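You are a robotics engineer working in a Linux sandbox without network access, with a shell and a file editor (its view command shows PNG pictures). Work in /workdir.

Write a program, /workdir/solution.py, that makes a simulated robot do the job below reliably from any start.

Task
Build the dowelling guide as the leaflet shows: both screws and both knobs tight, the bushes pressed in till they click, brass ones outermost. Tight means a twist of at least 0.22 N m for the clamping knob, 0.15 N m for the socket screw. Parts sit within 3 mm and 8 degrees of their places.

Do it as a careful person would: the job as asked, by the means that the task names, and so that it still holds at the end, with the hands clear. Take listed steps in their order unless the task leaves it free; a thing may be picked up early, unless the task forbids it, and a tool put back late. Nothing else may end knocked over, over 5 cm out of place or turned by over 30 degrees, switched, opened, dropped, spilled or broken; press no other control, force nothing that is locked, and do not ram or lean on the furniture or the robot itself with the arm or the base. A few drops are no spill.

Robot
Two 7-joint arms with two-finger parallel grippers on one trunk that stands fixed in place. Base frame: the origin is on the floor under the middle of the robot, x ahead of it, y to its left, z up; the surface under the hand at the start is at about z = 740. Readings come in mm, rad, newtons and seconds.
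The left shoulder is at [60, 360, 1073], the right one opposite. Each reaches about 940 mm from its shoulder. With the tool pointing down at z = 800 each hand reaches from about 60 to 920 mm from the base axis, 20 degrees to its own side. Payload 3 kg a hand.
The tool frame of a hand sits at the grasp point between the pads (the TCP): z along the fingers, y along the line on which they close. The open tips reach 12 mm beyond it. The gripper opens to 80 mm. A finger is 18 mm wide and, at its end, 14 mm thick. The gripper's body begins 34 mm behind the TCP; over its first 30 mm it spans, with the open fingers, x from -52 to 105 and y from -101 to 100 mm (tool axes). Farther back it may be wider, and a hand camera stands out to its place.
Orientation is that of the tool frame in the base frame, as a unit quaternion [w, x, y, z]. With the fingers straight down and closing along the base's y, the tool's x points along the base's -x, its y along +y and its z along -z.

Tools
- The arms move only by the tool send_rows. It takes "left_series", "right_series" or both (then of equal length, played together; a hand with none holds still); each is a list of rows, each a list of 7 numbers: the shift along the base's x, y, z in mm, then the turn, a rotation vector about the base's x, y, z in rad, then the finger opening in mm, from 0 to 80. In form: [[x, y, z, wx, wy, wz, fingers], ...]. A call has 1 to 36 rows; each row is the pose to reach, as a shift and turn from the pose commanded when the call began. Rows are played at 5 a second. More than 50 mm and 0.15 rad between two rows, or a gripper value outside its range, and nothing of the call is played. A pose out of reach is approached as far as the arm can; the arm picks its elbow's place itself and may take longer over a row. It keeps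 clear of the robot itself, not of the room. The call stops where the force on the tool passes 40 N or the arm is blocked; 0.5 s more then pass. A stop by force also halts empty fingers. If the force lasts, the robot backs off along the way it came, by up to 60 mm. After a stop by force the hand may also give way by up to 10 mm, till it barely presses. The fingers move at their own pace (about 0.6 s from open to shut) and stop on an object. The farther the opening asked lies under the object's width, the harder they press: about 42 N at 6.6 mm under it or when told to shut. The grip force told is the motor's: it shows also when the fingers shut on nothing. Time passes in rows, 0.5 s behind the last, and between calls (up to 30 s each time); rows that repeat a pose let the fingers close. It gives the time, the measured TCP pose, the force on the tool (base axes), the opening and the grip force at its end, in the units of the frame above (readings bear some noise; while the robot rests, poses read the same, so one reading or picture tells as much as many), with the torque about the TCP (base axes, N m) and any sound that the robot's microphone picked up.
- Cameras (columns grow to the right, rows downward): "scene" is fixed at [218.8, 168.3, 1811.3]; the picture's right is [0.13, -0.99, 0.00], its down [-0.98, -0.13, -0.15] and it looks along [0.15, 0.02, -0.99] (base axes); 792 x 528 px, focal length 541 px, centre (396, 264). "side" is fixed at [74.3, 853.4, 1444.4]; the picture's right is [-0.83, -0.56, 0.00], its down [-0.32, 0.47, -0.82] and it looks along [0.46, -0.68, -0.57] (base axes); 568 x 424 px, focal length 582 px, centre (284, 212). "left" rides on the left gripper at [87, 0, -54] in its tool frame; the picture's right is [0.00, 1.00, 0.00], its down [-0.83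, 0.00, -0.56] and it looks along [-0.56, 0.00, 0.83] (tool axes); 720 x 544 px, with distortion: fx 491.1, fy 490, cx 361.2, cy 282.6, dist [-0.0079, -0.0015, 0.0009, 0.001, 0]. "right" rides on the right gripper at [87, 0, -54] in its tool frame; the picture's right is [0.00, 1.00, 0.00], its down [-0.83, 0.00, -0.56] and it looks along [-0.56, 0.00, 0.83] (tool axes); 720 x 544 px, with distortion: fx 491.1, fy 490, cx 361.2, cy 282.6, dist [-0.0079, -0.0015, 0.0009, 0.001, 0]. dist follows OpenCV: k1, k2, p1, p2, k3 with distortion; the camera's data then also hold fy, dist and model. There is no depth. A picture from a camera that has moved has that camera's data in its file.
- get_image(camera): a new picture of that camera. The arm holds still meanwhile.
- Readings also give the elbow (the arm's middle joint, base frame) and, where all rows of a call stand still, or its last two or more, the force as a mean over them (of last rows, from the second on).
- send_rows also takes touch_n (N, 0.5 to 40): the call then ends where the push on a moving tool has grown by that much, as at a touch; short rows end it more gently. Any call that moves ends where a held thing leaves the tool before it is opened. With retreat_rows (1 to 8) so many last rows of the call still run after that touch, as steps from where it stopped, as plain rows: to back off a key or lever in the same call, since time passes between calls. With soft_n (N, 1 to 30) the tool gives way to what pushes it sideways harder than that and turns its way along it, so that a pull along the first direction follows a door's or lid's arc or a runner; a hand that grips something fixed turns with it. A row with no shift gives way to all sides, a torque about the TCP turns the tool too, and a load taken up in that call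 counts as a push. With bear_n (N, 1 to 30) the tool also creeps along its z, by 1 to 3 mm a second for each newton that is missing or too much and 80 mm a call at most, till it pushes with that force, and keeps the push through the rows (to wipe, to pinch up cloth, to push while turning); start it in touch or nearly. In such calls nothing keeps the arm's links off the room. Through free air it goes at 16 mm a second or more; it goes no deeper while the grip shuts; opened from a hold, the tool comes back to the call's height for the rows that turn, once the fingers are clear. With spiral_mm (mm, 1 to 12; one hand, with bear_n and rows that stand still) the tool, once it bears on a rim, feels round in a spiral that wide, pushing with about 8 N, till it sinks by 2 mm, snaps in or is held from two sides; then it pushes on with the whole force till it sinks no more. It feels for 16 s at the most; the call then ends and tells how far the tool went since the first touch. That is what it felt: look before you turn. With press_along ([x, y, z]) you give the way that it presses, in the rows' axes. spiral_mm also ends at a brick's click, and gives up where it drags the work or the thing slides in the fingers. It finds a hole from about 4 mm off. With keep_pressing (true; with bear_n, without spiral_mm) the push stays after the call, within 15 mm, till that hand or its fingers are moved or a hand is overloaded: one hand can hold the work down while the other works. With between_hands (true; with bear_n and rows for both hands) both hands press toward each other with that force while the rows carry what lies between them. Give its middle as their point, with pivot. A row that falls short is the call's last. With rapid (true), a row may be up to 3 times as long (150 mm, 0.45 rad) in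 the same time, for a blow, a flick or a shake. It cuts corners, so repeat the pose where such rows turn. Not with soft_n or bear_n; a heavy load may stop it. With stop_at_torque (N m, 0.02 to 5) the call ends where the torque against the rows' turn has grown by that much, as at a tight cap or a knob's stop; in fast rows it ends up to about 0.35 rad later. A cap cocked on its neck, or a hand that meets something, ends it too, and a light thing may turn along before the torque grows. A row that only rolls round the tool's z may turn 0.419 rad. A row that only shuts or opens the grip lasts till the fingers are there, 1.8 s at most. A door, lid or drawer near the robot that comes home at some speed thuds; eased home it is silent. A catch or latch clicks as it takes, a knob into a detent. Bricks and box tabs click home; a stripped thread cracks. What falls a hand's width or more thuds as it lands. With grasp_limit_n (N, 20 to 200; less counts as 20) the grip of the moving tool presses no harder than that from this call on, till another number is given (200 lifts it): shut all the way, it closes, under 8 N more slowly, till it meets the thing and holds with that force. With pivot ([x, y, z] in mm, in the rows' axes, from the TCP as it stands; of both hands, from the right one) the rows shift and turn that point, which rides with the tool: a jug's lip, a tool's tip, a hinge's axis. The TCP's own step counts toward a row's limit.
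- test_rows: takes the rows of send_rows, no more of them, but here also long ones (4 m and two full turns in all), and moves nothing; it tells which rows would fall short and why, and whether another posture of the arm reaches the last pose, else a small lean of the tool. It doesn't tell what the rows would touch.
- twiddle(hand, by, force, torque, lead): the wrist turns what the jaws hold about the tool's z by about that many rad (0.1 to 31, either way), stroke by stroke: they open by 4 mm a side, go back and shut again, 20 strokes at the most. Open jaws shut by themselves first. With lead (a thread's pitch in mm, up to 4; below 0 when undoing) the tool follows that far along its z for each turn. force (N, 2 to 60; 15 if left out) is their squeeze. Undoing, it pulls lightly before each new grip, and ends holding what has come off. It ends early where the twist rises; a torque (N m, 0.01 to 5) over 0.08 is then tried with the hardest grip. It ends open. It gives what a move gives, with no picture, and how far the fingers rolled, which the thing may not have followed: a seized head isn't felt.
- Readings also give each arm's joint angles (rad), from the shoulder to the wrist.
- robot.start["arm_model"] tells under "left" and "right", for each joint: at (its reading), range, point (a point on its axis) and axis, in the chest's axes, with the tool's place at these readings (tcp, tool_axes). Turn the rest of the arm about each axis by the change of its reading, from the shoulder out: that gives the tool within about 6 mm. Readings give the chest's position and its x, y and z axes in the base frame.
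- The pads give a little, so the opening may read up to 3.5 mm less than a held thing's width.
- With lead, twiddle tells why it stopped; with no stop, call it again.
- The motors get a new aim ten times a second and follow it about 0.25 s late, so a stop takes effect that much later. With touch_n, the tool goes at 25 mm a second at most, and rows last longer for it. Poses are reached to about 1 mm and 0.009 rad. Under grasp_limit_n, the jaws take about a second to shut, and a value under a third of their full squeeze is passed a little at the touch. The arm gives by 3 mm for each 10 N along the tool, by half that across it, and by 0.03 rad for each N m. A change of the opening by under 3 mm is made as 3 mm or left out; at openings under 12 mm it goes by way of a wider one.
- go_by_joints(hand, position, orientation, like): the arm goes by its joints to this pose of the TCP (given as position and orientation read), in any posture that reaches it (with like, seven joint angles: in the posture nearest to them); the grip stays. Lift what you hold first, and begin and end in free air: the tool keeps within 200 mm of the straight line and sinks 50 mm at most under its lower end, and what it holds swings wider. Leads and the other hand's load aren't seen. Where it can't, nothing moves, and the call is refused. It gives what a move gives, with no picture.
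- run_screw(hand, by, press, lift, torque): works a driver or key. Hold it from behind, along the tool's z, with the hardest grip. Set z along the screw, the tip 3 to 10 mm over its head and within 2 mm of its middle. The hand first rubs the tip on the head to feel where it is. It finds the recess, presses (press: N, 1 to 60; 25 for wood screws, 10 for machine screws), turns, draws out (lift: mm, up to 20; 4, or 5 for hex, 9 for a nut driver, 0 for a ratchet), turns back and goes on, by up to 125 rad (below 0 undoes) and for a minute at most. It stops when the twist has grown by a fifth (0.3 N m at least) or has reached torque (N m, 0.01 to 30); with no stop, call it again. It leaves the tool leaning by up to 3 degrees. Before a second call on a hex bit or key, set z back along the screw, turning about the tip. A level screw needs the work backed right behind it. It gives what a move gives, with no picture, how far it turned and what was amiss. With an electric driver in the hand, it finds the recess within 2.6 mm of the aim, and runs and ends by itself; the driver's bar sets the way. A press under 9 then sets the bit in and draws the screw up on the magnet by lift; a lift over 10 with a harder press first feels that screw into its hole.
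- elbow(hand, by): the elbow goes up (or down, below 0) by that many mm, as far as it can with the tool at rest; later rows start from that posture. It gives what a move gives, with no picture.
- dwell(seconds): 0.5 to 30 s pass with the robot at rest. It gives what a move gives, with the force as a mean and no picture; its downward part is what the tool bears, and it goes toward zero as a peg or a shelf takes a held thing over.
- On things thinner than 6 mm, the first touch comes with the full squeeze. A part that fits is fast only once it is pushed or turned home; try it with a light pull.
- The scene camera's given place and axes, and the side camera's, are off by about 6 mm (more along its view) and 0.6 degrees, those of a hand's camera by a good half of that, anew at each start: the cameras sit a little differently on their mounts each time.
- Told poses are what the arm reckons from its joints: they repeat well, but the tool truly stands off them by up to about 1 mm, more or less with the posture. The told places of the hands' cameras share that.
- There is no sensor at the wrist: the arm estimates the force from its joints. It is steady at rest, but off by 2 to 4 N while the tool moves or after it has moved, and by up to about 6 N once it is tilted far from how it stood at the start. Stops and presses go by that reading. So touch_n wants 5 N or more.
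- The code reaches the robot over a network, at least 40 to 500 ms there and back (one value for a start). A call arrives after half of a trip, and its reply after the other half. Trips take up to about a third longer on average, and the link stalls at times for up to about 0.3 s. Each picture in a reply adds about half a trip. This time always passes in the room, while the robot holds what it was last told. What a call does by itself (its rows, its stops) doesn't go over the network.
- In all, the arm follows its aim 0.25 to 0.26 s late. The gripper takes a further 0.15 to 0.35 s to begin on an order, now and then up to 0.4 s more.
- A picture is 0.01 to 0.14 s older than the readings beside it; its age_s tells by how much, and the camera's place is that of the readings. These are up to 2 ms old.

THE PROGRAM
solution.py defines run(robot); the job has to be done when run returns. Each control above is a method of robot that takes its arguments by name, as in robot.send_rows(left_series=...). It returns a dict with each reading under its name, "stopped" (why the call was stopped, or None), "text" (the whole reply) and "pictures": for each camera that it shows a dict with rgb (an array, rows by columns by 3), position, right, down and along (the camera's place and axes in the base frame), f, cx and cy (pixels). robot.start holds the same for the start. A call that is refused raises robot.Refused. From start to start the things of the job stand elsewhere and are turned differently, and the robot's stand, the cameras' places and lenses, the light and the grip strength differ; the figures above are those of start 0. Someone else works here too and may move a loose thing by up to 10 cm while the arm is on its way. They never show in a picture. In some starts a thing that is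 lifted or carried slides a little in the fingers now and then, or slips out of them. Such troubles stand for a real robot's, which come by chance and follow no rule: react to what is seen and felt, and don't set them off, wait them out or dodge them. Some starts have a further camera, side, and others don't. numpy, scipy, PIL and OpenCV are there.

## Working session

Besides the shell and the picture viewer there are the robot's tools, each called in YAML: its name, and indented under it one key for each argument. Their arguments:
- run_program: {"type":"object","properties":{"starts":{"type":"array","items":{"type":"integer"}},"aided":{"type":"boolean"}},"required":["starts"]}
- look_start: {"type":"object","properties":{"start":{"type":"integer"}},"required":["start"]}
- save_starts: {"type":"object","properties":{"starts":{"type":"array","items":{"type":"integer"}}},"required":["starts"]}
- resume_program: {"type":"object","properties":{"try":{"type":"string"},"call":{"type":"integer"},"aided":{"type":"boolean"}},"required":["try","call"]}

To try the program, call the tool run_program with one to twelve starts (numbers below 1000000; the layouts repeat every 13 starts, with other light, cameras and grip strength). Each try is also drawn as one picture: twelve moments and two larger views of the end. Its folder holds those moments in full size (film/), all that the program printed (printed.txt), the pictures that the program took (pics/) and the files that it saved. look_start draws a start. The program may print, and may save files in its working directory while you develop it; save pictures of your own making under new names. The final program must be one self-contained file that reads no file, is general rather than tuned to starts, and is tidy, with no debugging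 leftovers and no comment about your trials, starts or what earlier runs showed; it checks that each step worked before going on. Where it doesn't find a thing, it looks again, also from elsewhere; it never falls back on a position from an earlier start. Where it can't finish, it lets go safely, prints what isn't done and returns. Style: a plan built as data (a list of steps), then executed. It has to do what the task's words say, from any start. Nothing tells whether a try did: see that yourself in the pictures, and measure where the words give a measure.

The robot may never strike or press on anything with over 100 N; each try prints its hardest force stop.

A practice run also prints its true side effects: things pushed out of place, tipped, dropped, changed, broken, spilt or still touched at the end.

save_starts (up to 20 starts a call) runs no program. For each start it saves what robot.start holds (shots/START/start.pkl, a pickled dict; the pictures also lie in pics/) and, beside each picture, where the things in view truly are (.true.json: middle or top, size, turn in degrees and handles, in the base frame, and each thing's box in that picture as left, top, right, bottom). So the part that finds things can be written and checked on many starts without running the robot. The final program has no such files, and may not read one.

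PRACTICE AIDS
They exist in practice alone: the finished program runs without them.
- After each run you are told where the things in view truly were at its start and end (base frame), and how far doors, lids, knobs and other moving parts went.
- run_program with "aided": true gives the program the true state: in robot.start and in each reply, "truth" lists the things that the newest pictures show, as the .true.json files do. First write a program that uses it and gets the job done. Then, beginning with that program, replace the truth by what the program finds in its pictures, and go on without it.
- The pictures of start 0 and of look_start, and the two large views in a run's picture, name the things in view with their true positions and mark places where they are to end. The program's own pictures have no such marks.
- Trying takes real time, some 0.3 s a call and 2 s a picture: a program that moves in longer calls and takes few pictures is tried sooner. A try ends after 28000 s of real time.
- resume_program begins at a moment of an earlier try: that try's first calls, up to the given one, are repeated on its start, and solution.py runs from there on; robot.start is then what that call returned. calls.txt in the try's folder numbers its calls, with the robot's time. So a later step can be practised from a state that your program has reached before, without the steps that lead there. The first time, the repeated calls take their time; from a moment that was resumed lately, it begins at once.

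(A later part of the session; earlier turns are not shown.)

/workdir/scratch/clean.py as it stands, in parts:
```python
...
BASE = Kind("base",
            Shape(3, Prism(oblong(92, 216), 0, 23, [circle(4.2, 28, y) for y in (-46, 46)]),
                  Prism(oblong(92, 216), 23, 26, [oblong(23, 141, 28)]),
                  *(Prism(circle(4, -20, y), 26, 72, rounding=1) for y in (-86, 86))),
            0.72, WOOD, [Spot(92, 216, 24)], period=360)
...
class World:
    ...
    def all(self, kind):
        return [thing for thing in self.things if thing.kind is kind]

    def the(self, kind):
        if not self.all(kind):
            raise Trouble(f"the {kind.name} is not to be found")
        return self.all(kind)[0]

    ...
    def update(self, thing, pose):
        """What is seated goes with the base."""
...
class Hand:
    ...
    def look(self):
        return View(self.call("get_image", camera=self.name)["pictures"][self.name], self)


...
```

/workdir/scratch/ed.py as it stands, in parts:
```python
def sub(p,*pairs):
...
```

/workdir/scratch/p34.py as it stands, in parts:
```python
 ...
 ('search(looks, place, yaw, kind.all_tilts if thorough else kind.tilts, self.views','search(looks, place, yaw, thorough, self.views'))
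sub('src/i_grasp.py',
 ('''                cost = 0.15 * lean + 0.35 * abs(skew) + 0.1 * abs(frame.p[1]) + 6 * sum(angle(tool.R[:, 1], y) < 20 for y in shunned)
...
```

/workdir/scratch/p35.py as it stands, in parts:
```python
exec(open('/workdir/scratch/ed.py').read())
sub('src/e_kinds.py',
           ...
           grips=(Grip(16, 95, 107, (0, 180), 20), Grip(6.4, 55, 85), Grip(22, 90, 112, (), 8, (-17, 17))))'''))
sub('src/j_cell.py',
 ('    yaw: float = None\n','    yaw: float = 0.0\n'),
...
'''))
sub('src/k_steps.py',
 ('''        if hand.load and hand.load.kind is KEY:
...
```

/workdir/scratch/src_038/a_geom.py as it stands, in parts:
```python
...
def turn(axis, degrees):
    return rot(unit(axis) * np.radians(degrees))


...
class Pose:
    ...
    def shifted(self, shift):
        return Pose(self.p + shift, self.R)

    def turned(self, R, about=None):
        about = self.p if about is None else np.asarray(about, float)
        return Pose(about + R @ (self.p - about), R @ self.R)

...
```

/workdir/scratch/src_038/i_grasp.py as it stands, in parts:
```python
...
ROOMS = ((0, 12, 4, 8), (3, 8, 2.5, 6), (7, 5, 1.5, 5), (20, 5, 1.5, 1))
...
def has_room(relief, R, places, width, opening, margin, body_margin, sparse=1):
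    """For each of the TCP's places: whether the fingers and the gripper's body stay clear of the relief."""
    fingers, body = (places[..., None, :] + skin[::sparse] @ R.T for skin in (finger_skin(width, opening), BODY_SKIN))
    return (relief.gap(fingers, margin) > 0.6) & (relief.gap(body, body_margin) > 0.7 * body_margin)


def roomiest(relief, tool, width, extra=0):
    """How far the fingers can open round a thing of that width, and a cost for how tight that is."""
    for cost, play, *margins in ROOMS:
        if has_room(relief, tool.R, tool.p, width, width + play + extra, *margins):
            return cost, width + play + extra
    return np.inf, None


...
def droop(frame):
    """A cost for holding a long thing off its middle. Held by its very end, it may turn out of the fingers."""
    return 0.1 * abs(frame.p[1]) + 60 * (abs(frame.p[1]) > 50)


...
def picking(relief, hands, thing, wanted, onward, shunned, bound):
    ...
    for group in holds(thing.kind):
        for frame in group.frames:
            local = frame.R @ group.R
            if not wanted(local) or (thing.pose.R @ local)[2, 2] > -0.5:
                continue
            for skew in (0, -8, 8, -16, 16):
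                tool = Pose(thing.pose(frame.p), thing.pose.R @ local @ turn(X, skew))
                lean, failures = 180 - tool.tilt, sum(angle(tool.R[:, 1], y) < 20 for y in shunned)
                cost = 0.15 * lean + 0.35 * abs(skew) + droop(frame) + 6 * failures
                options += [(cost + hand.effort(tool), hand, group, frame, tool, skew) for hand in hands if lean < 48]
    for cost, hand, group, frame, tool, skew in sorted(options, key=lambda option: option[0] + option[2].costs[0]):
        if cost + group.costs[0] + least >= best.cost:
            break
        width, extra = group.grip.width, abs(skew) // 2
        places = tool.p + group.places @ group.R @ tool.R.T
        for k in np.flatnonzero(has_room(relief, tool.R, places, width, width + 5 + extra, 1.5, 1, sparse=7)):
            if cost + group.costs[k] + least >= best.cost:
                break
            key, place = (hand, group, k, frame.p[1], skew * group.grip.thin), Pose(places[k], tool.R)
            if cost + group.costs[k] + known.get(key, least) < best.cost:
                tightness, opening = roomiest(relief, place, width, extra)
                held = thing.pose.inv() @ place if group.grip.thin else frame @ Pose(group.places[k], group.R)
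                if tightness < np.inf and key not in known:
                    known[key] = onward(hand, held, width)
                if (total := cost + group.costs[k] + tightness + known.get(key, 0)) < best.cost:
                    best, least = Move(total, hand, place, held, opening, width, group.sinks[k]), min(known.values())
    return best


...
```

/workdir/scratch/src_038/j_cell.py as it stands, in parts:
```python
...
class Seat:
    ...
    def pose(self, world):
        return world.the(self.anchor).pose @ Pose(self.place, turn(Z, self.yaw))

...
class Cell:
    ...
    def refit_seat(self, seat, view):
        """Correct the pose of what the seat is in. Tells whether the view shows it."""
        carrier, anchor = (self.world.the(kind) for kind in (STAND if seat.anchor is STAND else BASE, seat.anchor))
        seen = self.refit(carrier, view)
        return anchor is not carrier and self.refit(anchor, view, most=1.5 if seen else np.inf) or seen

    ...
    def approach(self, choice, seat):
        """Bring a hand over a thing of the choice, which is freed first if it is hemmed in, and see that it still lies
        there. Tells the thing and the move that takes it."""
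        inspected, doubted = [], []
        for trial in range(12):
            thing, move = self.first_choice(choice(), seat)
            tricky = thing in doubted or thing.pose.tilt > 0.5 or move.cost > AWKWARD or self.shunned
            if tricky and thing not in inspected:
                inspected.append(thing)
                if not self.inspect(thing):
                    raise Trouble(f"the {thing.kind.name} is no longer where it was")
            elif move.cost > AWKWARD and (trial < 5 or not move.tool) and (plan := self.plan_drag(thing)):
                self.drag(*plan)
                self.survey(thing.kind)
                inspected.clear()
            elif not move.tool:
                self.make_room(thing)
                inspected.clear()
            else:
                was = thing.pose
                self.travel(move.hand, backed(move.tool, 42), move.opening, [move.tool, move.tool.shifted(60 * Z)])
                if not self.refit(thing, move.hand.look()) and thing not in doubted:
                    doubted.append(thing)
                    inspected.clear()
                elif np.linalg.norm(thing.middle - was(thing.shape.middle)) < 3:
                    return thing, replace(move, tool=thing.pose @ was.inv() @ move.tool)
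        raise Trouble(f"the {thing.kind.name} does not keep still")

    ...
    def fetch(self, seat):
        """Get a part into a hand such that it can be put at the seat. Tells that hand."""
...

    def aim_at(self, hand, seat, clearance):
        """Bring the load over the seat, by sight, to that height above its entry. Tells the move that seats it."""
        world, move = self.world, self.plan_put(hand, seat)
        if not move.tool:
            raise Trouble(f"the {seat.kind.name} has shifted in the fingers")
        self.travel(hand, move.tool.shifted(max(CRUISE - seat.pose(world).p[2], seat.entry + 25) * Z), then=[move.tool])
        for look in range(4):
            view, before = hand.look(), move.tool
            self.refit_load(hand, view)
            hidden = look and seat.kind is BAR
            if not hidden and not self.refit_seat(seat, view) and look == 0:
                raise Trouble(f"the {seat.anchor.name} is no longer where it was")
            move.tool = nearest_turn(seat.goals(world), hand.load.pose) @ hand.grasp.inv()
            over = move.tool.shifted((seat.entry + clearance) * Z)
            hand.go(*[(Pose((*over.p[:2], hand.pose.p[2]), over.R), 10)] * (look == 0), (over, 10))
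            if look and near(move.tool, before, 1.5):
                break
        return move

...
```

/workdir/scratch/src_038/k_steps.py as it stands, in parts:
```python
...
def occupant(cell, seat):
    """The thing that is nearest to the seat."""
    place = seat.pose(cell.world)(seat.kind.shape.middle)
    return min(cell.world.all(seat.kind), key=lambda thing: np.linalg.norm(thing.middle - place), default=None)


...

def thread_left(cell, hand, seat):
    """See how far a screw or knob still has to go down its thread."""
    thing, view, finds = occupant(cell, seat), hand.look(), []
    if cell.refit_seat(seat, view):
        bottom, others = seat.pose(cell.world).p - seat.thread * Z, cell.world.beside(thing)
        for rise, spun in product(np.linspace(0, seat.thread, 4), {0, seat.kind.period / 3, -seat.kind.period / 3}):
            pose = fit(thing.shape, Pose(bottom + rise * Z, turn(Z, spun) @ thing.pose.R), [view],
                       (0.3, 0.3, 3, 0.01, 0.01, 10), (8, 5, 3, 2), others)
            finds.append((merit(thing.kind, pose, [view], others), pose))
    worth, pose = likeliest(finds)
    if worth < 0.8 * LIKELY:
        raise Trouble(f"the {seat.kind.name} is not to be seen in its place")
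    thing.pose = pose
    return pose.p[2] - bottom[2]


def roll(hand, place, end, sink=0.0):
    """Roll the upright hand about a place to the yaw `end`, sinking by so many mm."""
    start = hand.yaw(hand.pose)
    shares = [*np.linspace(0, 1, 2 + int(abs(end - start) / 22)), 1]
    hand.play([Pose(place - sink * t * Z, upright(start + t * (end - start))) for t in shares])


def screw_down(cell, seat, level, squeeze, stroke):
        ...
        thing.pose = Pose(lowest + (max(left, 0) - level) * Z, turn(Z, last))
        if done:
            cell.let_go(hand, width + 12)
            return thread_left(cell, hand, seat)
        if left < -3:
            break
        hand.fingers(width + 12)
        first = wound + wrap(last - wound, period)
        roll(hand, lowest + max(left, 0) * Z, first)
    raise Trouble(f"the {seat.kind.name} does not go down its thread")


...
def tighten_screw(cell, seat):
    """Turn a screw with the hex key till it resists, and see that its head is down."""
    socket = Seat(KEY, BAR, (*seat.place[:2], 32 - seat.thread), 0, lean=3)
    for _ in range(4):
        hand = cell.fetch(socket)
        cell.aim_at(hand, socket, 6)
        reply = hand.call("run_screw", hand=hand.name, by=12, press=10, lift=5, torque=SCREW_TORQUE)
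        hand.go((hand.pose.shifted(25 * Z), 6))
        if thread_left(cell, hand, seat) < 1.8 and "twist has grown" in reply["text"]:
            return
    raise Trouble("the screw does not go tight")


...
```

```bash
cd /workdir; cat scratch/y5.py; timeout 120 python3 scratch/y5.py | tail -60; cat scratch/dev.py 2>/dev/null | head -120; ls src; cat scratch/mk.sh
```

```text
import re,glob,numpy as np
np.set_printoptions(precision=1,suppress=True)
def vec(s): return np.array(s.split(),float)
rows=[]
for f in sorted(glob.glob('/workdir/runs/0[34]*_start*/trace.txt')):
    key=bar=yaw=aim=None; t0=0
    for l in open(f):
        if m:=re.match(r'refit_load hex key .*err\[([^]]*)\].*grasp \[([^]]*)\] rot ([0-9.]+)',l): key=vec(m[1]); g=vec(m[2]); ro=float(m[3])
        elif m:=re.match(r'refit True stop bar .*err\[([^]]*)\]',l): bar=vec(m[1])
        elif m:=re.match(r'plan_put cost.* yaw (-?\d+)',l): yaw=float(m[1])
        elif m:=re.match(r'   #\d+ ([0-9.]+) (send|run_) (.) .* p\[([^]]*)\]',l):
            p=vec(m[4].replace(',',' '))
            if m[2]=='run_' and key is not None:
                c,s=np.cos(np.radians(yaw)),np.sin(np.radians(yaw)); T=np.array([[-c,-s,0],[-s,c,0],[0,0,1]])
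                k='G' if 'twist has grown' in l else 'N' if 'no recess' in l else '?'
                rows.append((f.split('/')[3],k,float(m[1])-t0,T@key,T@bar,T@(p-aim),g,ro,yaw,m[3]))
            aim=p; t0=float(m[1])
for k in 'GN?':
    R=[r for r in rows if r[1]==k]; K=np.array([r[3] for r in R]); B=np.array([r[4] for r in R]); D=np.array([r[5] for r in R])
    print(k,len(R),'key',K.mean(0),K.std(0),'bar',B.mean(0),B.std(0),'rel',(K-B).mean(0),(K-B).std(0),'moved',D.mean(0),D.std(0))
G=[r for r in rows if r[1]=='G']
print('corr x,z',np.corrcoef([r[3][0]-r[4][0] for r in G],[r[3][2] for r in G])[0,1],'corr rel x, moved x',np.corrcoef([r[3][0]-r[4][0] for r in G],[r[5][0] for r in G])[0,1],'corr final z, key z',np.corrcoef([r[3][2] for r in G],[r[5][2] for r in G])[0,1])
for r in rows:
    if r[1]!='G' or r[2]>40: print(r[0],r[1],f'{r[2]:.0f}s','rel',r[3]-r[4],'moved',r[5],'grasp',r[6],r[7],r[8],r[9])
G 113 key [-0.5  0.1 -0.5] [0.7 0.5 0.8] bar [0.3 0.1 0. ] [0.6 0.5 0. ] rel [-0.8  0.  -0.5] [0.7 0.4 0.8] moved [ -0.1  -0.  -11.4] [1.3 1.1 0.9]
N 12 key [-0.8  0.1 -1.3] [0.6 0.5 0.7] bar [0.6 0.2 0. ] [0.6 0.4 0. ] rel [-1.5 -0.  -1.3] [0.8 0.5 0.7] moved [ 1.7 -0.3 -8.6] [1.9 1.8 1.3]
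? 2 key [-0.6 -0.1 -1.4] [0.  0.4 0.8] bar [ 1.  -0.2  0. ] [0.2 0.3 0. ] rel [-1.6  0.1 -1.4] [0.1 0.1 0.8] moved [  8.2  -2.2 -13.7] [ 2.6  0.3 13.2]
corr x,z 0.6306638399301826 corr rel x, moved x -0.113091701003294 corr final z, key z 0.7963782261512221
031_start68 N 33s rel [0.3 0.6 0.4] moved [ -0.4  -0.1 -10.4] grasp [-0.6  0.6 48.8] 0.4 89.0 r
031_start69 G 42s rel [-1.1  0.6 -0.7] moved [  1.7  -0.1 -11.6] grasp [-0.  -0.8 48. ] 0.5 89.0 r
031_start71 G 41s rel [-0.3 -0.6 -0.4] moved [ -1.1   0.2 -11.2] grasp [ 0.1  0.7 48. ] 0.4 89.0 r
031_start75 N 63s rel [-1.   0.3 -0.6] moved [  0.3  -0.  -10.9] grasp [-0.   0.2 47.6] 0.1 88.0 r
032_start83 N 63s rel [-0.5 -0.4 -1.1] moved [ 4.6  0.7 -7. ] grasp [-0.  1. 49.] 0.2 88.0 r
037_start117 G 61s rel [-2.6 -0.3 -2.1] moved [  0.9   1.7 -12.7] grasp [-0.1 -0.5 49.9] 0.9 89.0 r
037_start117 N 63s rel [-1.9  0.6 -2. ] moved [ -0.9  -0.8 -10.9] grasp [-0.1 -0.7 49.7] 1.3 89.0 r
038_start118 N 63s rel [-1.2  0.8 -0.9] moved [ 1.   1.9 -7.3] grasp [-0.1 -0.8 49.1] 0.1 101.0 r
038_start120 N 63s rel [-1.5 -0.5 -2.2] moved [ 1.7  2.6 -8. ] grasp [-0.1 -0.7 49.3] 0.6 90.0 r
038_start120 N 63s rel [-2.7  0.  -2.5] moved [-1.4  0.6 -8.8] grasp [ 0.  -0.9 49.1] 1.1 89.0 r
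038_start120 G 61s rel [-2.2 -0.9 -2.6] moved [ -3.    1.5 -12.9] grasp [ 0.2 -0.7 49.2] 1.3 90.0 r
038_start121 N 63s rel [-2.2 -0.8 -1.3] moved [ 1.7  0.4 -7.7] grasp [ 0.6  0.9 49. ] 0.2 89.0 r
038_start121 N 63s rel [-2.3 -0.5 -1.3] moved [ 2.5 -3.6 -7.9] grasp [ 0.5  0.4 48.7] 0.1 89.0 r
038_start127 N 63s rel [-1.   0.5 -1.2] moved [ 4.  -0.6 -7.4] grasp [ 0.3  0.1 49.2] 0.1 90.0 r
040_start133 ? 58s rel [-1.5  0.  -2.1] moved [ 5.5 -1.8 -0.5] grasp [ 0.3 -0.3 47.7] 0.4 90.0 r
040_start133 N 63s rel [-1.3 -0.7 -1.3] moved [ 3.2 -2.8 -8.8] grasp [ 0.3 -0.2 47.3] 0.5 90.0 r
040_start133 N 63s rel [-2.5 -0.3 -1.8] moved [ 3.4 -2.1 -8. ] grasp [ 0.2 -0.5 46.9] 0.2 90.0 r
040_start133 ? 53s rel [-1.7  0.1 -0.6] moved [ 10.8  -2.5 -26.9] grasp [ 0.1 -0.5 45.8] 0.9 90.0 r
040_start134 G 44s rel [-0.3 -0.1 -1.2] moved [  2.1   0.5 -12. ] grasp [ 0.7 -0.2 48.9] 0.2 90.0 r
040_start138 G 59s rel [-1.1  1.2 -1.1] moved [  1.5  -1.  -11.6] grasp [ 0.   0.3 48.4] 0.2 90.0 r


# ---- development helpers
import pickle, time, traceback, builtins
np.set_printoptions(suppress=True, linewidth=200, precision=1)
cv2.setNumThreads(1)
_F=open('trace.txt','w')
def note(*a):
    builtins.print(*a,file=_F); _F.flush()
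class Enough(BaseException): pass
TROUBLES=5; LIMIT=2400; _NT=[0]
def print(*a):
    builtins.print(*a); note('PRINT',*a)
    import sys
    if sys.exc_info()[0] not in (None,Trouble): builtins.print(traceback.format_exc()[-1200:]); note(traceback.format_exc())
    _NT[0]+=1
    if _NT[0]>=TROUBLES: raise Enough()
NAMES={'work board':'board','base':'guide base','stand':'stand','washer rest':'rest','guide plate':'blue','stop bar':'stop bar','hex key':'hex key','knob':'knob','socket screw':'socket screw','washer':'wide washer','brass bush':'brass','steel bush':'steel','spacer':'spacer'}
class Spy:
    def __init__(s, robot):
        s.t0=time.time(); s.r=robot; s.start=robot.start; s.Refused=robot.Refused; s.st=dict(robot.start); s.truth=robot.start.get('truth'); s.n=0; s.cell=None; s.tag=''; s.pics=open('log.pkl','wb'); s.np=0
    def __getattr__(s,name):
        f=getattr(s.r,name)
        def g(**kw):
            if time.time()-s.t0>LIMIT: raise Enough()
            r=f(**kw); s.n+=1
            if r.get('truth') is not None: s.truth=r['truth']
            if name=='get_image':
                pic=dict(r['pictures'][kw['camera']]); pic['png']=cv2.imencode('.jpg',pic.pop('rgb'),[1,97,cv2.IMWRITE_JPEG_SAMPLING_FACTOR,cv2.IMWRITE_JPEG_SAMPLING_FACTOR_444])[1]
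                h=s.cell.hands[kw['camera']=='right']
                fr=[x.name for x in traceback.extract_stack()[-4:-3]]
                pickle.dump(dict(n=s.n,tag=fr[0],cam=kw['camera'],pic=pic,truth=r.get('truth'),cal=(h.mount,h.bias,h.white),world=dump(s.cell),st={k:v for k,v in s.st.items() if k not in('pictures','text','truth','arm_model')}),s.pics); s.pics.flush()
                note(f'   #{s.n} pic {s.np} {kw["camera"]} {fr[0]}'); s.np+=1
                return r
            if name=='test_rows':
                if 'fall short' in r['text']: note(f"   #{s.n} test",r['text'][:200])
                return r
            extra=[l[:260] for l in r['text'].split('\n') if not l.startswith(('t:','left_','right_','chest','stops so far','left joints','right joints'))]
            s.st.update(r)
            hs=[kw['hand']] if 'hand' in kw else [h for h in('left','right') if h+'_series' in kw] or ['left','right']
            o={k:(round(v,2) if isinstance(v,float) else v) for k,v in kw.items() if not k.endswith('_series') and k not in('hand','position','orientation','like') and v!=200}
            for h in hs[:1]:
                note(f"   #{s.n} {r['t']} {name[:4]} {h[0]} {len(kw.get(h+'_series',[]))} {o or ''} p{r[h+'_position']} F{r[h+'_force']} T{r[h+'_torque'][2]} w{r[h+'_grip_width']}",extra or '')
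            return r
        return g
    def err(s,th):
        c=[t for t in s.truth or [] if NAMES[th.kind.name] in t['name']]
        if not c: return ''
        t=min(c,key=lambda t:np.linalg.norm(t['centre']-th.middle)); return f"err{th.middle-t['centre']} yaw {t['yaw']} tilt {t['tilt']}"
def dump(cell):
    return [(t.kind.name,t.pose.p,t.pose.R,t.seated,[h.name for h in cell.hands if h.load is t]) for t in cell.world.things]
def say(th): return f"{th.kind.name} {th.middle} yaw {th.pose.yaw:.1f} tilt {th.pose.tilt:.1f} {SPY.err(th)}"
_merit=merit; MERITS=[]
def merit(*a):
    m=_merit(*a); MERITS.append(round(float(m),2)); return m
def _wrap(name,tell):
    f=getattr(Cell,name)
    def g(self,*a,**k):
        t=time.process_time(); n=len(MERITS); pre=a[0].middle if a and isinstance(a[0],Thing) else None
        try: r=f(self,*a,**k)
        except Trouble: note(name,'RAISED',MERITS[n:][-6:]); raise
        note(name,tell(self,r,*a),'' if pre is None else f'moved {a[0].middle-pre}',MERITS[n:][-6:] or '',f'cpu {time.process_time()-t:.1f}'); return r
    setattr(Cell,name,g)
def _mv(m): return f"cost {m.cost:.1f} {m.hand.name} p{m.tool.p} lean {180-m.tool.tilt:.0f} yaw {m.hand.yaw(m.tool):.0f} held{m.held.p} psi {180-m.held.tilt:.0f} w {m.width} o {m.opening}" if m.tool else 'NONE'
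_wrap('refit',lambda c,r,th,*a:f'{r} {say(th)}')
_wrap('inspect',lambda c,r,th,*a:f'{r} {say(th)}')
_wrap('refit_load',lambda c,r,h,*v:f'{say(h.load)} grasp {h.grasp(h.load.shape.middle)} rot {angle(h.grasp.axis,-Z):.1f}')
_wrap('plan_pick',lambda c,r,*a:_mv(r))
_wrap('plan_put',lambda c,r,*a:_mv(r))
_wrap('hand_over',lambda c,r,g,t:_mv(t))
_wrap('set_aside',lambda c,r,*a:'')
_wrap('plan_drag',lambda c,r,*a:r and f'{r[0].name} {r[1].p} lean {180-r[1].tilt:.0f} shift {r[2]}')
_wrap('calibrate',lambda c,r:[(h.mount[:3],np.degrees(h.mount[3:]),h.bias,h.white.round(2).tolist()) for h in c.hands])
_wrap('survey',lambda c,r,*a:'\n      '.join(['']+[say(t) for t in c.world.things]))
_tl=thread_left
def thread_left(cell,hand,seat):
    n=len(MERITS)
    try: r=_tl(cell,hand,seat)
    except Trouble: note('thread_left RAISED',MERITS[n:][-6:]); raise
    note(f'thread_left {r:.2f}',say(occupant(cell,seat)),MERITS[n:][-4:]); return r
def save_state(cell,done):
    pickle.dump(dict(done=done,n=SPY.n,world=dump(cell),clutter=cell.world.clutter[::1].astype(np.float16),centre=cell.centre,surveys=cell.surveys,key=getattr(cell,'key_seat',None) and cell.key_seat.yaw,
        hands=[(h.mount,h.bias,h.white,h.opening,h.load_width,None if h.load is None else (h.grasp.p,h.grasp.R)) for h in cell.hands]),open(f'state{done}.pkl','wb'))
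def load_state(cell,path):
    S=pickle.load(open(path,'rb')); KN={k.name:k for k in KINDS}
    cell.world.clutter=S['clutter'].astype(np.float32); cell.centre=S['centre']; cell.surveys=S['surveys']; cell.key_seat=Seat(KEY,STAND,(0,65,2),20,lean=3,yaw=S['key'])
    for h,(h.mount,h.bias,h.white,h.opening,h.load_width,g) in zip(cell.hands,S['hands']): h.grasp=g and Pose(*g)
    for n,p,R,seated,held in S['world']:
        cell.world.things.append(Thing(KN[n],Pose(p,R),seated))
        for h in cell.hands:
            if h.name in held: h.load=cell.world.things[-1]
    SPY.n=S['n']; return S['done']
RESUME=None; UNTIL=99; SKIP=()
_attempt=attempt; _run=run
def run(robot):
    global SPY,attempt
    T0=time.time(); SPY=Spy(robot); first=0
    if RESUME:
        SPY.start=dict(robot.start); SPY.start.update(robot.dwell(seconds=0.5)); SPY.start.setdefault('arm_model',{'left':{'point':[[60,360,0]]},'right':{'point':[[60,-360,0]]}}); SPY.st.update(SPY.start)
    init=Cell.__init__
    def init2(self,r):
        nonlocal first
        init(self,r); SPY.cell=self
        if RESUME: first=load_state(self,RESUME); SPY.n+=1
    Cell.__init__=init2; count=[0]
    def attempt(cell,title,*a):
        k=count[0]; count[0]+=1
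        if k<first or k>=UNTIL or k in SKIP: return True
        note(f'STEP {k} {title} call {SPY.n} t {SPY.st["t"]} real {time.time()-T0:.0f}')
        if k: save_state(cell,k)
        r=_attempt(cell,title,*a)
        if k+1==UNTIL: save_state(cell,k+1)
        return r
    try: _run(SPY)
    except Enough: note('ENOUGH')
    except Exception: builtins.print(traceback.format_exc()[-1500:]); note(traceback.format_exc())
    builtins.print(f'last step {count[0]-1 if count[0]<len(PLAN) else min(UNTIL,len(PLAN))} calls {SPY.n} sim {SPY.st["t"]} real {time.time()-T0:.0f} cpu {time.process_time():.0f}')
def drops(*kinds):
    """development: replace the plan by drop tests"""
    def test(kind,n):
a_geom.py
b_view.py
c_shape.py
d_fit.py
e_kinds.py
f_world.py
g_find.py
h_hand.py
i_grasp.py
j_cell.py
k_steps.py
#!/bin/bash
# usage: mk.sh ['python line']   (development build)
cd /workdir; cat src/*.py scratch/dev.py > solution.py; echo -e "$1" >> solution.py; python3 -m py_compile solution.py
```

```bash
cd /workdir; cat src/d_fit.py; sed -n 1,155p src/e_kinds.py
```

```text
# ---------------------------------------------------------------- fitting shapes to pictures

def shown(points, view, others):
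    """Which points the view shows, past the other things."""
    keep = view.sees(points)
    for other in others:
        local = other.pose.inv()
        keep[keep] = ~other.shape.screens(local(points[keep]), local(view.pose.p))
    return keep


def outline(shape, pose, view, others=()):
    """The shape's edge points that the view shows: their places, pixels and normals in the picture."""
    points, tangents = shape.edges(pose.inv()(view.pose.p))
    points, tangents = pose(points), tangents @ pose.R.T
    pixels = view.project(points)
    ahead = view.project(points + tangents) - pixels
    keep = shown(points, view, others) & (np.linalg.norm(ahead, axis=1) * view.depth(points) > 0.25 * view.focal[0])
    return points[keep], pixels[keep], unit(ahead[keep])[:, ::-1] * (1, -1)


def fit(shape, pose, views, slack, reaches=(4, 3, 2, 2), others=(), axes=np.eye(3), calibrate=False):
    """Draw the shape onto the pictures' edges. `slack` tells how far the pose may be off: mm along and degrees
    about the given axes. With `calibrate`, the mount of the views' camera is fitted as well."""
    start = pose
    stiffness = 1 / np.r_[slack[:3], np.radians(slack[3:]), [4] * 3, [0.01] * 3] ** 2
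    for reach in reaches:
        middle = pose(shape.middle)
        rows, offsets, weights = [np.zeros((0, 12))], [[]], [[]]
        for view in views:
            points, pixels, normals = outline(shape, pose, view, others)
            if len(points) < 8:
                continue
            offset, contrast = view.edges_near(pixels, normals, reach)
            local = (points - view.pose.p) @ view.pose.R
            slope = normals * view.focal / local[:, 2:]
            slope = np.column_stack([slope, -(slope * local[:, :2]).sum(1) / local[:, 2]])
            pull = slope @ view.pose.R.T
            lever = np.cross(points - middle, pull)
            rows.append(np.hstack([pull @ axes, lever @ axes, -slope, -np.cross(local, slope)]))
            offsets.append(offset)
            weights.append(np.minimum(contrast / 0.3, 1) ** 2 * min(1, 60 / len(points)))
        size = 12 if calibrate else 6
        rows, offsets, weights = np.vstack(rows)[:, :size], np.concatenate(offsets), np.concatenate(weights)
        moved = np.r_[(middle - start(shape.middle)) @ axes, rotvec(pose.R @ start.R.T) @ axes, views[0].mount]
        step = np.zeros(size)
        for scale in (reach, reach / 2, reach / 4, reach / 5):
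            trusted = rows.T * weights / (1 + ((offsets - rows @ step) / scale) ** 2)
            step = np.linalg.solve(trusted @ rows + np.diag(stiffness[:size]),
                                   trusted @ offsets - (stiffness * moved)[:size])
        pose = pose.turned(rot(axes @ step[3:6]), middle).shifted(axes @ step[:3])
        if calibrate:
            for view in views:
                view.remount(moved[6:] + step[6:])
    return pose


def agreement(shape, pose, views, others=()):
    """The share of the shape's edges that the pictures bear out, from 0 to 1. Edges of all directions count alike."""
    marks, counts = np.zeros(4), np.full(4, 1e-3)
    for view in views:
        points, pixels, normals = outline(shape, pose, view, others)
        if len(points) >= 8:
            tolerance = max(1.0, 0.25 * view.focal[0] / view.depth(points).mean())
            offset, contrast = view.edges_near(pixels, normals, 2 * tolerance)
            direction = np.round(np.arctan2(normals[:, 1], normals[:, 0]) * 4 / np.pi).astype(int) % 4
            marks += np.bincount(direction, np.minimum(contrast / 0.3, 1) * np.exp(-0.5 * (offset / tolerance) ** 2), 4)
            counts += np.bincount(direction, minlength=4)
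    return float(np.average((marks / counts) ** 0.5, weights=np.minimum(counts, counts.sum() / 10)) ** 2)


# ---------------------------------------------------------------- the things of the job

TABLE = 740.0


@dataclass(frozen=True)
class Paint:
    """A colour as View.tints tells it."""
    red: float
    yellow: float
    spread: float
    darkest: float = -9.0
    brightest: float = 9.0

    def match(self, tints):
        off = np.hypot(tints[..., 0] - self.red, 0.6 * (tints[..., 1] - self.yellow)) / self.spread
        within = np.minimum(tints[..., 2] - self.darkest, self.brightest - tints[..., 2])
        return np.exp(-0.5 * off ** 2) * np.clip(0.5 + within / 0.5, 0, 1)


@dataclass(frozen=True)
class Spot:
    """What gives a thing away from above: a patch of its colour at a height over the ground, maybe only as a bump."""
    width: float
    length: float
    height: float = 10
    bump: bool = False


@dataclass(frozen=True)
class Grip:
    """A stretch from level low to level high that is `width` wide between two faces `span` long (0: it is round).
    The jaws may close from any of the sides (degrees about the thing's axis), or along the axis if there are
    none, and at any of the slides along the thing's length."""
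    width: float
    low: float
    high: float
    sides: Sequence = range(0, 360, 15)
    span: float = 0.0
    slides: Sequence = (0,)

    @property
    def thin(self):
        """Too thin for the pads to set it square."""
        return self.high - self.low < 4


@dataclass(frozen=True, eq=False)
class Kind:
    """A shape stands on its origin, its long side along y. `clarity` is the share of its edges that pictures
    usually show. It looks the same after `period` degrees (0: it is round) and, if it `flips`, upside down.
    On level ground it rests at one of the tilts; it may lean on other things at any tilt up to `steepest`."""
    name: str
    shape: Shape
    clarity: float
    paint: Paint
    spots: list
    count: int = 1
    period: float = 180
    flips: bool = False
    tilts: tuple = (0,)
    steepest: float = 0
    grips: tuple = ()

    @property
    def small(self):
        return self.shape.radius < 40

    @property
    def landmark(self):
        """The point by which it is found."""
        return 101 * Z if self is KEY else self.shape.middle

    def likenesses(self):
        """The turns that leave it looking the same."""
        ends = [Pose()] + [Pose(2 * self.shape.middle, turn(Y, 180))] * self.flips
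        return [Pose(R=turn(Z, spin)) @ end for end in ends for spin in np.arange(0, 360, self.period or 15)]


PLY, BIRCH, WOOD = Paint(0, 0, 0.035), Paint(0, 0, 0.08, -0.9), Paint(0.115, 0.105, 0.045)
METAL, TIN = Paint(-0.085, -0.21, 0.06, -0.9), Paint(-0.075, -0.19, 0.07, -0.9)
CHARCOAL, BLACK = Paint(-0.07, -0.19, 0.08, -1.9, -0.55), Paint(-0.01, -0.07, 0.14, brightest=-0.85)
BLUE, RED, YELLOW = Paint(-0.82, -0.81, 0.3), Paint(0.7, 0.18, 0.2), Paint(0.16, 0.7, 0.17)
CHROME, ANY_COLOUR = Paint(-0.09, -0.22, 0.07, -1.2), Paint(0, 0, 9)


def bush(name, bore, paint):
    shape = Shape(1.5, Prism(circle(7), 0, 10, [circle(bore)], 0.8), Prism(circle(9.9), 10, 19.8, [circle(bore)], 0.8))
    return Kind(name, shape, 0.76, paint, [Spot(20, 20, 16)], count=2, period=0, tilts=(0, 180), steepest=180,
                grips=(Grip(19.8, 10.5, 19.3), Grip(14, 0.5, 9.5), Grip(19.8, 0, 19.8, (), 12)))


BOARD = Kind("work board",
             Shape(8, Prism(oblong(370, 500), 0, 3), Prism(oblong(330, 490), 3, 12)),
             0.8, PLY, [Spot(330, 490)])
BASE = Kind("base",
            Shape(3, Prism(oblong(92, 216), 0, 23, [circle(4.2, 28, y) for y in (-46, 46)]),
                  Prism(oblong(92, 216), 23, 26, [oblong(23, 141, 28)]),
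                  *(Prism(circle(4, -20, y), 26, 72, rounding=1) for y in (-86, 86))),
            0.72, WOOD, [Spot(92, 216, 24)], period=360)
STAND = Kind("stand",
             Shape(3, Prism(oblong(48, 168), 0, 22,
                            [circle(4.4, 0, -68.5), circle(4.4, 0, -23.5), circle(3.7, 0, 65)])),
             0.75, WOOD, [Spot(48, 168, 24)], period=360)
REST = Kind("washer rest",
            Shape(3, Prism(oblong(32, 100), 0, 4), Prism(oblong(12, 100), 4, 14)),
            0.65, WOOD, [Spot(32, 100)])
PLATE = Kind("guide plate",
             Shape(3, Prism(oblong(40, 208), 0, 10,
                            [circle(7.1, 0, y) for y in (-54, -18, 18, 54)] + [circle(4.3, 0, y) for y in (-86, 86)])),
             0.85, BLUE, [Spot(40, 208)], steepest=75,
             grips=(Grip(40, 0, 10, (0, 180), 20, (0, -36, 36)),))
BAR = Kind("stop bar",
           Shape(3, Prism(oblong(22, 140), 0, 18, [circle(4.4, 0, y) for y in (-46, 46)], 0.4)),
           0.7, METAL, [Spot(22, 140, 16)], flips=True, tilts=(0, 90), steepest=90,
           grips=(Grip(22, 0, 18, (0, 180), 20, range(-60, 61, 15)), Grip(18, 0, 18, (), 20, range(-60, 61, 15))))
KEY = Kind("hex key",
           Shape(2, Prism(circle(3.2, lobes=0.25), 0, 90), Prism(rounded(16, 56, 5.2), 90, 112, rounding=5.2)),
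           0.73, RED, [Spot(16, 56, 90), Spot(16, 56)], tilts=(87, 0, 180), steepest=180,
           grips=(Grip(16, 95, 107, (0, 180), 20), Grip(6.4, 55, 85), Grip(22, 90, 112, (), 8, (-17, 17))))
KNOB = Kind("knob",
            Shape(2, Prism(circle(9.1), 0, 13, [circle(4)], 0.5), Prism(circle(17.7, lobes=2.95), 13, 26, (), 1.5)),
            0.78, CHARCOAL, [Spot(36, 36, 24)], count=2, period=60, tilts=(0, 180), steepest=180,
            grips=(Grip(37.6, 14, 25, range(30, 360, 60), 18), Grip(18.2, 0.5, 12.5)))
SCREW = Kind("socket screw",
             Shape(1.5, Prism(circle(4), 0, 24, (), 2.1), Prism(circle(6.5), 24, 32, [circle(3.2)], 0.5)),
             0.7, BLACK, [Spot(10, 32, 6)], count=2, period=0, tilts=(84,), steepest=180,
             grips=(Grip(13, 24.5, 31.5), Grip(8, 1, 23), Grip(32, 0, 32, (), 7)))
WASHER = Kind("washer",
              Shape(1.5, Prism(circle(12), 0, 2, [circle(4.4)], 0.3)),
              0.82, TIN, [Spot(24, 24, 3)], count=2, period=0, flips=True, steepest=90,
              grips=(Grip(24, 0, 2),))
SPACER = Kind("spacer",
              Shape(2, Prism(oblong(30, 30), 0, 22, [circle(4.4)], 0.3)),
              0.86, BIRCH, [Spot(33, 33, 22, bump=True)], count=2, period=90, flips=True, steepest=90,
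              grips=(Grip(30, 0, 22, (0, 90, 180, 270), 30),))
BRASS, STEEL = bush("brass bush", 4, YELLOW), bush("steel bush", 5, CHROME)
KINDS = (BOARD, BASE, STAND, REST, PLATE, BAR, KEY, KNOB, BRASS, WASHER, STEEL, SCREW, SPACER)


@dataclass(eq=False)
class Thing:
    kind: Kind
    pose: Pose
    seated: bool = False

    @property
    def shape(self):
        return self.kind.shape

    @property
    def middle(self):
        return self.pose(self.shape.middle)
```

```bash
cd /workdir; cat scratch/ed.py; cat src/f_world.py | sed -n 1,169p; cat scratch/y4.py
```

```text
def sub(p,*pairs):
    p='/workdir/'+p; s=open(p).read()
    for a,b in pairs:
        if isinstance(a,tuple):
            i=s.index(a[0]); j=s.index(a[1],i) if a[1] else len(s); s=s[:i]+b+s[j:]
        else:
            assert s.count(a)==1,(p,a,s.count(a)); s=s.replace(a,b)
    open(p,'w').write(s)


# ---------------------------------------------------------------- the work place

SCAN_FOCAL = 420.0  # px, of the pictures as redrawn for stereo


class Relief:
    """The height of everything on the table, in cells of 1 mm."""
    CORNER, SIZE = np.array([60, -620]), (860, 1240)

    def __init__(self, heights=None):
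        self.heights = np.full(self.SIZE, TABLE, np.float32) if heights is None else heights.copy()
        self.swollen = {0: self.heights}

    @classmethod
    def cells(cls, points):
        return tuple(np.clip(points[..., k] - cls.CORNER[k] + 0.5, 0, cls.SIZE[k] - 1).astype(np.intp) for k in (0, 1))

    @classmethod
    def ground_plan(cls, step=1):
        return lattice(np.arange(0, cls.SIZE[0], step), np.arange(0, cls.SIZE[1], step)) + cls.CORNER.astype(float)

    def add(self, points):
        np.maximum.at(self.heights, self.cells(points), points[:, 2].astype(np.float32))

    def at(self, points, margin=1):
        """The greatest height within the margin of each point."""
        if margin not in self.swollen:
            self.swollen[margin] = cv2.dilate(self.heights, disc(margin))
        return self.swollen[margin][self.cells(points)]

    def gap(self, points, margin):
        return (points[..., 2] - self.at(points, margin)).min(-1)


def disc(radius):
    offsets = np.arange(-int(radius + 0.5), int(radius + 0.5) + 1)
    return (np.linalg.norm(lattice(offsets, offsets), axis=2) <= radius + 0.5).astype(np.uint8)


def stereo(a, b):
    """Points on the surfaces that two views, side by side, both show."""
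    right = unit(b.pose.p - a.pose.p)
    if right @ a.pose.R[:, 0] < 0:
        return stereo(b, a)
    down = unit(np.cross(a.pose.axis, right))
    pixels = lattice(np.arange(a.width), np.arange(a.width))[..., ::-1]
    rays = (pixels - a.width / 2) / SCAN_FOCAL @ (right, down) + np.cross(right, down)
    least, span, textures, seen = 24, 96, [], []
    for view in (a, b):
        points = view.pose.p + 400 * rays
        level = np.log(view.colours(view.project(points)) + 12)
        level = np.pad(level - cv2.GaussianBlur(level, (0, 0), 6), ((0, 0), (least + span, 0), (0, 0)))
        textures.append(np.clip(128 + 400 * level, 0, 255).astype(np.uint8))
        seen.append(view.sees(points, 2))
    matcher = cv2.StereoSGBM_create(least, span, 5, P1=600, P2=2400, disp12MaxDiff=1, uniquenessRatio=12,
                                    speckleWindowSize=120, speckleRange=1, mode=cv2.STEREO_SGBM_MODE_SGBM_3WAY)
    parallax = matcher.compute(*textures)[:, least + span:] / 16
    column = np.round(pixels[..., 0] - parallax).astype(int)
    good = (parallax > least + 1) & seen[0] & (column >= 0) & seen[1][pixels[..., 1], np.clip(column, 0, a.width - 1)]
    return a.pose.p + rays[good] * (SCAN_FOCAL * np.linalg.norm(b.pose.p - a.pose.p) / parallax[good, None])


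def consensus(clouds):
    """The heights on which most of the clouds of points agree, specks left out."""
    layers = np.full((len(clouds), Relief.SIZE[0] // 2, Relief.SIZE[1] // 2), np.nan, np.float32)
    for layer, points in zip(layers, clouds):
        points = points[(points[:, 2] > TABLE - 12) & (points[:, 2] < TABLE + 330)]
        np.fmax.at(layer, tuple(cell // 2 for cell in Relief.cells(points)), points[:, 2].astype(np.float32))
    middle = np.maximum(np.isfinite(layers).sum(0) - 1, 0) // 2
    heights = np.nan_to_num(np.take_along_axis(np.sort(layers, 0), middle[None], 0)[0], nan=TABLE)
    return cv2.morphologyEx(cv2.medianBlur(heights, 3), cv2.MORPH_OPEN, disc(2)).repeat(2, 0).repeat(2, 1)


def leaning_sheets(points):
    """The heights of the flat sheets that stand leaning away from the robot, such as the leaflets."""
    plan, random, heights = Relief.ground_plan(), np.random.default_rng(0), Relief().heights
    left = points[points[:, 2] > TABLE + 50][::10]
    while len(left) > 2000:
        corners = left[random.integers(len(left), size=(400, 3))]
        normals = unit(np.cross(corners[:, 1] - corners[:, 0], corners[:, 2] - corners[:, 0]))
        planes = [(p, n) for p, n in zip(corners[:, 0], normals) if abs(n[0]) > 0.75 and n[0] * n[2] < -0.25]
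        on = max((np.abs((left - p) @ n) < 3 for p, n in planes), key=np.sum, default=np.zeros(1))
        if on.sum() < 2000:
            break
        middle, normal = left[on].mean(0), np.linalg.eigh(np.cov(left[on].T))[1][:, 0]
        density = ndimage.uniform_filter(np.bincount(Relief.cells(left[on])[1], minlength=Relief.SIZE[1]) * 1.0, 30)
        stretches = ndimage.label(density > 0.2 * density.max())[0]
        span = ndimage.binary_dilation(stretches == stretches[density.argmax()], iterations=8)
        sheet = middle[2] - (plan - middle[:2]) @ normal[:2] / normal[2]
        heights = np.maximum(heights, span * np.minimum(sheet, TABLE + 330))
        left = left[~span[Relief.cells(left)[1]]]
    return heights.astype(np.float32)


class World:
    """The things of the job as last seen, and the clutter round them."""

    def __init__(self):
        self.things, self.lost = [], []
        self.clutter = Relief().heights

    def all(self, kind):
        return [thing for thing in self.things if thing.kind is kind]

    def the(self, kind):
        if not self.all(kind):
            raise Trouble(f"the {kind.name} is not to be found")
        return self.all(kind)[0]

    def loose(self, kind):
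        return [thing for thing in self.all(kind) if not thing.seated]

    def missing(self):
        return [kind for kind in KINDS if len(self.all(kind)) < kind.count]

    def placed(self):
        """What is seated has no known place while the base is lost."""
        return [thing for thing in self.things if self.all(BASE) or not thing.seated]

    def beside(self, thing=None):
        """The things that may hide this one."""
        return [other for other in self.placed() if other is not thing and other.kind is not BOARD
                and not (other.seated and thing and thing.kind is BASE)]

    def looks(self, kind):
        """The kind as it now looks: the base with all that is seated on it."""
        riders = [thing for thing in self.things if thing.seated]
        if kind is not BASE or not riders:
            return kind
        local = next(thing for thing in self.things + self.lost if thing.kind is BASE).pose.inv()
        prisms = [prism.placed(local @ thing.pose) for thing in riders for prism in thing.shape.prisms]
        return replace(BASE, shape=Shape(3, *BASE.shape.prisms, *prisms), clarity=0.7, paint=ANY_COLOUR,
                       spots=[Spot(92, 216, 24, bump=True)])

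    def relief(self, *without):
        relief = Relief(self.clutter)
        for thing in self.placed():
            if thing not in without:
                relief.add(thing.pose(thing.shape.skin))
        return relief

    def ground(self):
        """The relief of all that a loose part may rest on."""
        return self.relief(*(thing for thing in self.things if thing.kind.grips and not thing.seated))

    def vacant(self, kind, pose):
        points = pose(kind.shape.sample) + 2 * Z
        return all(other.shape.contains(other.pose.inv()(points)).mean() < 0.2
                   and np.linalg.norm(other.middle - pose(kind.shape.middle)) > 7 for other in self.beside())

    def lose(self, thing):
        self.things.remove(thing)
        self.lost.append(thing)

    def add(self, kind, pose):
        thing = next((thing for thing in self.lost if thing.kind is kind), Thing(kind, pose))
        self.lost = [other for other in self.lost if other is not thing]
        self.update(thing, pose)
        self.things.append(thing)

    def update(self, thing, pose):
        """What is seated goes with the base."""
        if thing.kind is BASE:
            for rider in self.things:
                if rider.seated:
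                    rider.pose = pose @ thing.pose.inv() @ rider.pose
        thing.pose = pose
exec(open('/workdir/scratch/v2.py').read())
L=load('040_start133'); l=L[215]; cell=mkcell('040_start133',16); cl=cell.world.clutter; w=cell.world=mkworld(l['world'],cl)
th=w.loose(KNOB)[0]; print(say(th)); m=cell.plan_pick(th,KNOB_SEATS[1]); print(m.cost,m.tool.p,180-m.tool.tilt,m.opening)
rel=cell.relief(th)
for b in range(0,45,4):
    t=backed(m.tool,b); B=t(BODY_SKIN); F=t(finger_skin(m.width,m.opening)); g=B[:,2]-rel.at(B,1); print(b,t.p,'body',g.min().round(1),B[g.argmin()],BODY_SKIN[g.argmin()],'fingers',rel.gap(F,1.5).round(1))
```

```bash
cd /workdir; cat > scratch/e1.py <<'EOF'
exec(open('/workdir/scratch/ed.py').read())
sub('src/k_steps.py',
 ('''        roll(hand, lowest + max(left, 0) * Z, first)
''','''        roll(hand, np.array([*hand.pose.p[:2], lowest[2] + max(left, 0)]), first)
'''),
 ('''def thread_left(cell, hand, seat):
    """See how far a screw or knob still has to go down its thread."""
    thing, view, finds = occupant(cell, seat), hand.look(), []
    if cell.refit_seat(seat, view):
''','''def follow_swing(cell, seat, view):
    """Correct the pose of the base, which may have swung round the seat. Tells whether the view shows it."""
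    base, pivot = cell.world.the(BASE), seat.pose(cell.world).p
    was = base.pose
    for swung in (-10, -20, 0):
        if cell.refit_seat(seat, view):
            return True
        cell.world.update(base, was.turned(turn(Z, swung), pivot))
    return False


def thread_left(cell, hand, seat):
    """See how far a screw or knob still has to go down its thread."""
    thing, view, finds = occupant(cell, seat), hand.look(), []
    if follow_swing(cell, seat, view):
'''),
 ('''    """Turn a screw with the hex key till it resists, and see that its head is down."""
''','''    """Turn a screw with the hex key till it resists, and see that its head is down. The hand camera tells the
    key's tip poorly along its line of sight, so each try aims a little otherwise in that direction."""
'''),
 ('''    for _ in range(4):
        hand = cell.fetch(socket)
        cell.aim_at(hand, socket, 6)
''','''    for aside in (-0.8, -2, 0.4, -1.4):
        hand = cell.fetch(socket)
        cell.aim_at(hand, socket, 6, aside)
'''))
sub('src/j_cell.py',
 ('''    def aim_at(self, hand, seat, clearance):
        """Bring the load over the seat, by sight, to that height above its entry. Tells the move that seats it."""
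''','''    def aim_at(self, hand, seat, clearance, aside=0.0):
        """Bring the load over the seat, by sight, to that height above its entry and that far aside along the
        tool's x. Tells the move that seats it."""
'''),
 ('''            over = move.tool.shifted((seat.entry + clearance) * Z)
''','''            over = move.tool.shifted((seat.entry + clearance) * Z + aside * move.tool.R[:, 0])
'''),
 ('for trial in range(12):','for count in range(12):'),
 ('(trial < 5 or not move.tool)','(count < 5 or not move.tool)'))
sub('src/i_grasp.py',
 ('''def roomiest(relief, tool, width, extra=0):
    """How far the fingers can open round a thing of that width, and a cost for how tight that is."""
    for cost, play, *margins in ROOMS:
        if has_room(relief, tool.R, tool.p, width, width + play + extra, *margins):
''','''def roomiest(relief, tool, width, extra=0, run_up=0):
    """A cost for how tight it is round a thing of that width, and how far the fingers can open there. The tool
    comes in along its axis over the last `run_up` mm."""
    places = tool.p - np.arange(0, run_up + 1, 7)[:, None] * tool.axis
    for cost, play, *margins in ROOMS:
        if all(has_room(relief, tool.R, place, width, width + play + extra, *margins) for place in places):
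'''),
 ('droop(frame) + 6 * failures\n','droop(frame) + 6 * failures ** 2\n'),
 ('roomiest(relief, place, width, extra)','roomiest(relief, place, width, extra, 42 * (place.tilt < 175))'))
EOF
python3 scratch/e1.py; scratch/mk.sh 'LIMIT=7000; TROUBLES=9'; cat scratch/v2.py | head -40; grep -n "def turned" -A6 src/a_geom.py; timeout 300 python3 scratch/y4.py
```

```text
import sys,glob,time,pickle; sys.path.insert(0,'/workdir/scratch')
from lv import sheet
import cv2; cv2.setNumThreads(1)
for f in sorted(glob.glob('/workdir/src/[a-z]_*.py')): exec(compile(open(f).read(),f,'exec'))
from types import SimpleNamespace as NS
np.set_printoptions(suppress=True,linewidth=200,precision=2)
KN={k.name:k for k in KINDS}
NAMES={'work board':'board','base':'guide base','stand':'stand','washer rest':'rest','guide plate':'blue','stop bar':'stop bar','hex key':'hex key','knob':'knob','socket screw':'socket screw','washer':'wide washer','brass bush':'brass','steel bush':'steel','spacer':'spacer'}
def draw(v,shape,pose,s=3,pad=15,size=None,others=()):
    P,uv,_=outline(shape,pose,v,others)
    if len(P)<2: return np.zeros((10,10,3),np.uint8)
    lo=np.maximum(uv.min(0).astype(int)-pad,0); hi=np.minimum(uv.max(0).astype(int)+pad,(v.width,v.height))
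    if (hi<=lo+2).any(): return np.zeros((10,10,3),np.uint8)
    if size: s=size/max(hi-lo)
    im=cv2.resize(v.rgb[lo[1]:hi[1],lo[0]:hi[0]],None,fx=s,fy=s,interpolation=cv2.INTER_CUBIC)
    for q in ((uv-lo+0.5)*s-0.5): cv2.circle(im,(int(round(q[0]*16)),int(round(q[1]*16))),10,(0,255,0),-1,cv2.LINE_AA,4)
    return im
def rundir(run): return (glob.glob(f'/workdir/runs/{run}') or glob.glob(f'/workdir/runs/{run}*'))[0]
def load(run):
    f=open(rundir(run)+'/log.pkl','rb'); L=[]
    while True:
        try: L.append(pickle.load(f))
        except Exception: return L
def mkview(l,cal=None):
    pic=dict(l['pic']); pic['rgb']=cv2.imdecode(pic.pop('png'),1); m,b,w=cal or l['cal']
    v=View(pic,NS(width=l['st'][l['cam']+'_grip_width'],mount=m,bias=b,white=w)); v.cam=l['cam']; v.tag=l['tag']; return v
def mkworld(dump,clutter=None):
    w=World(); w.things=[Thing(KN[n],Pose(p,R),s) for n,p,R,s,h in dump]
    if clutter is not None: w.clutter=clutter.astype(np.float32)
    return w
def truths(L):
    T={}
    for l in L:
        for t in l['truth'] or []: T[(t['name'],tuple(np.round(np.array(t['centre'])/8)))]=t
    return list(T.values())
def err(th,T):
    c=[t for t in T if NAMES[th.kind.name] in t['name']]
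    if not c: return ''
    t=min(c,key=lambda t:np.linalg.norm(t['centre']-th.middle)); return f"err{(th.middle-t['centre']).round(1)} yaw {t['yaw']} tilt {t['tilt']}"
def say(th,T=()): return f"{th.kind.name:13s} {th.middle.round(1)} yaw {th.pose.yaw:.1f} tilt {th.pose.tilt:.1f} {err(th,T)}"
92:    def turned(self, R, about=None):
93-        about = self.p if about is None else np.asarray(about, float)
94-        return Pose(about + R @ (self.p - about), R @ self.R)
95-
96-    @property
97-    def axis(self):
98-        return self.R[:, 2]
knob          [382.3 -35.  767.2] yaw 114.0 tilt 51.8 
81.50734104916575 [384.96 -30.43 775.26] 15.387559661311627 53.6
0 [384.96 -30.43 775.26] body 6.9 [491.   -57.65 780.94] [  25.  -101.   -34.5] fingers 0.6
4 [385.98 -30.73 779.12] body 10.8 [492.02 -57.95 784.79] [  25.  -101.   -34.5] fingers 4.5
8 [387.   -31.03 782.98] body 14.6 [493.03 -58.25 788.65] [  25.  -101.   -34.5] fingers 8.3
12 [388.02 -31.33 786.83] body 18.5 [494.05 -58.55 792.51] [  25.  -101.   -34.5] fingers 12.2
16 [389.03 -31.63 790.69] body 22.4 [495.07 -58.85 796.36] [  25.  -101.   -34.5] fingers 16.1
20 [390.05 -31.93 794.55] body 26.2 [496.09 -59.15 800.22] [  25.  -101.   -34.5] fingers 19.9
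24 [391.07 -32.23 798.4 ] body 30.1 [497.11 -59.45 804.08] [  25.  -101.   -34.5] fingers 23.8
28 [392.09 -32.53 802.26] body 33.9 [498.12 -59.75 807.93] [  25.  -101.   -34.5] fingers 27.6
32 [393.11 -32.83 806.12] body 37.8 [499.14 -60.05 811.79] [  25.  -101.   -34.5] fingers 31.5
36 [394.12 -33.14 809.97] body 41.6 [500.16 -60.35 815.65] [  25.  -101.   -34.5] fingers 35.3
40 [395.14 -33.44 813.83] body 45.5 [501.18 -60.65 819.5 ] [  25.  -101.   -34.5] fingers 39.2
44 [396.16 -33.74 817.69] body 49.4 [502.2  -60.95 823.36] [  25.  -101.   -34.5] fingers 43.0
```

```bash
cd /workdir; rm -rf scratch/src_041; cp -r src scratch/src_041; du -sh runs; df -h /workdir | tail -1
```

```text
20G	runs
/dev/vda        252G   22G   60G  27% /
```

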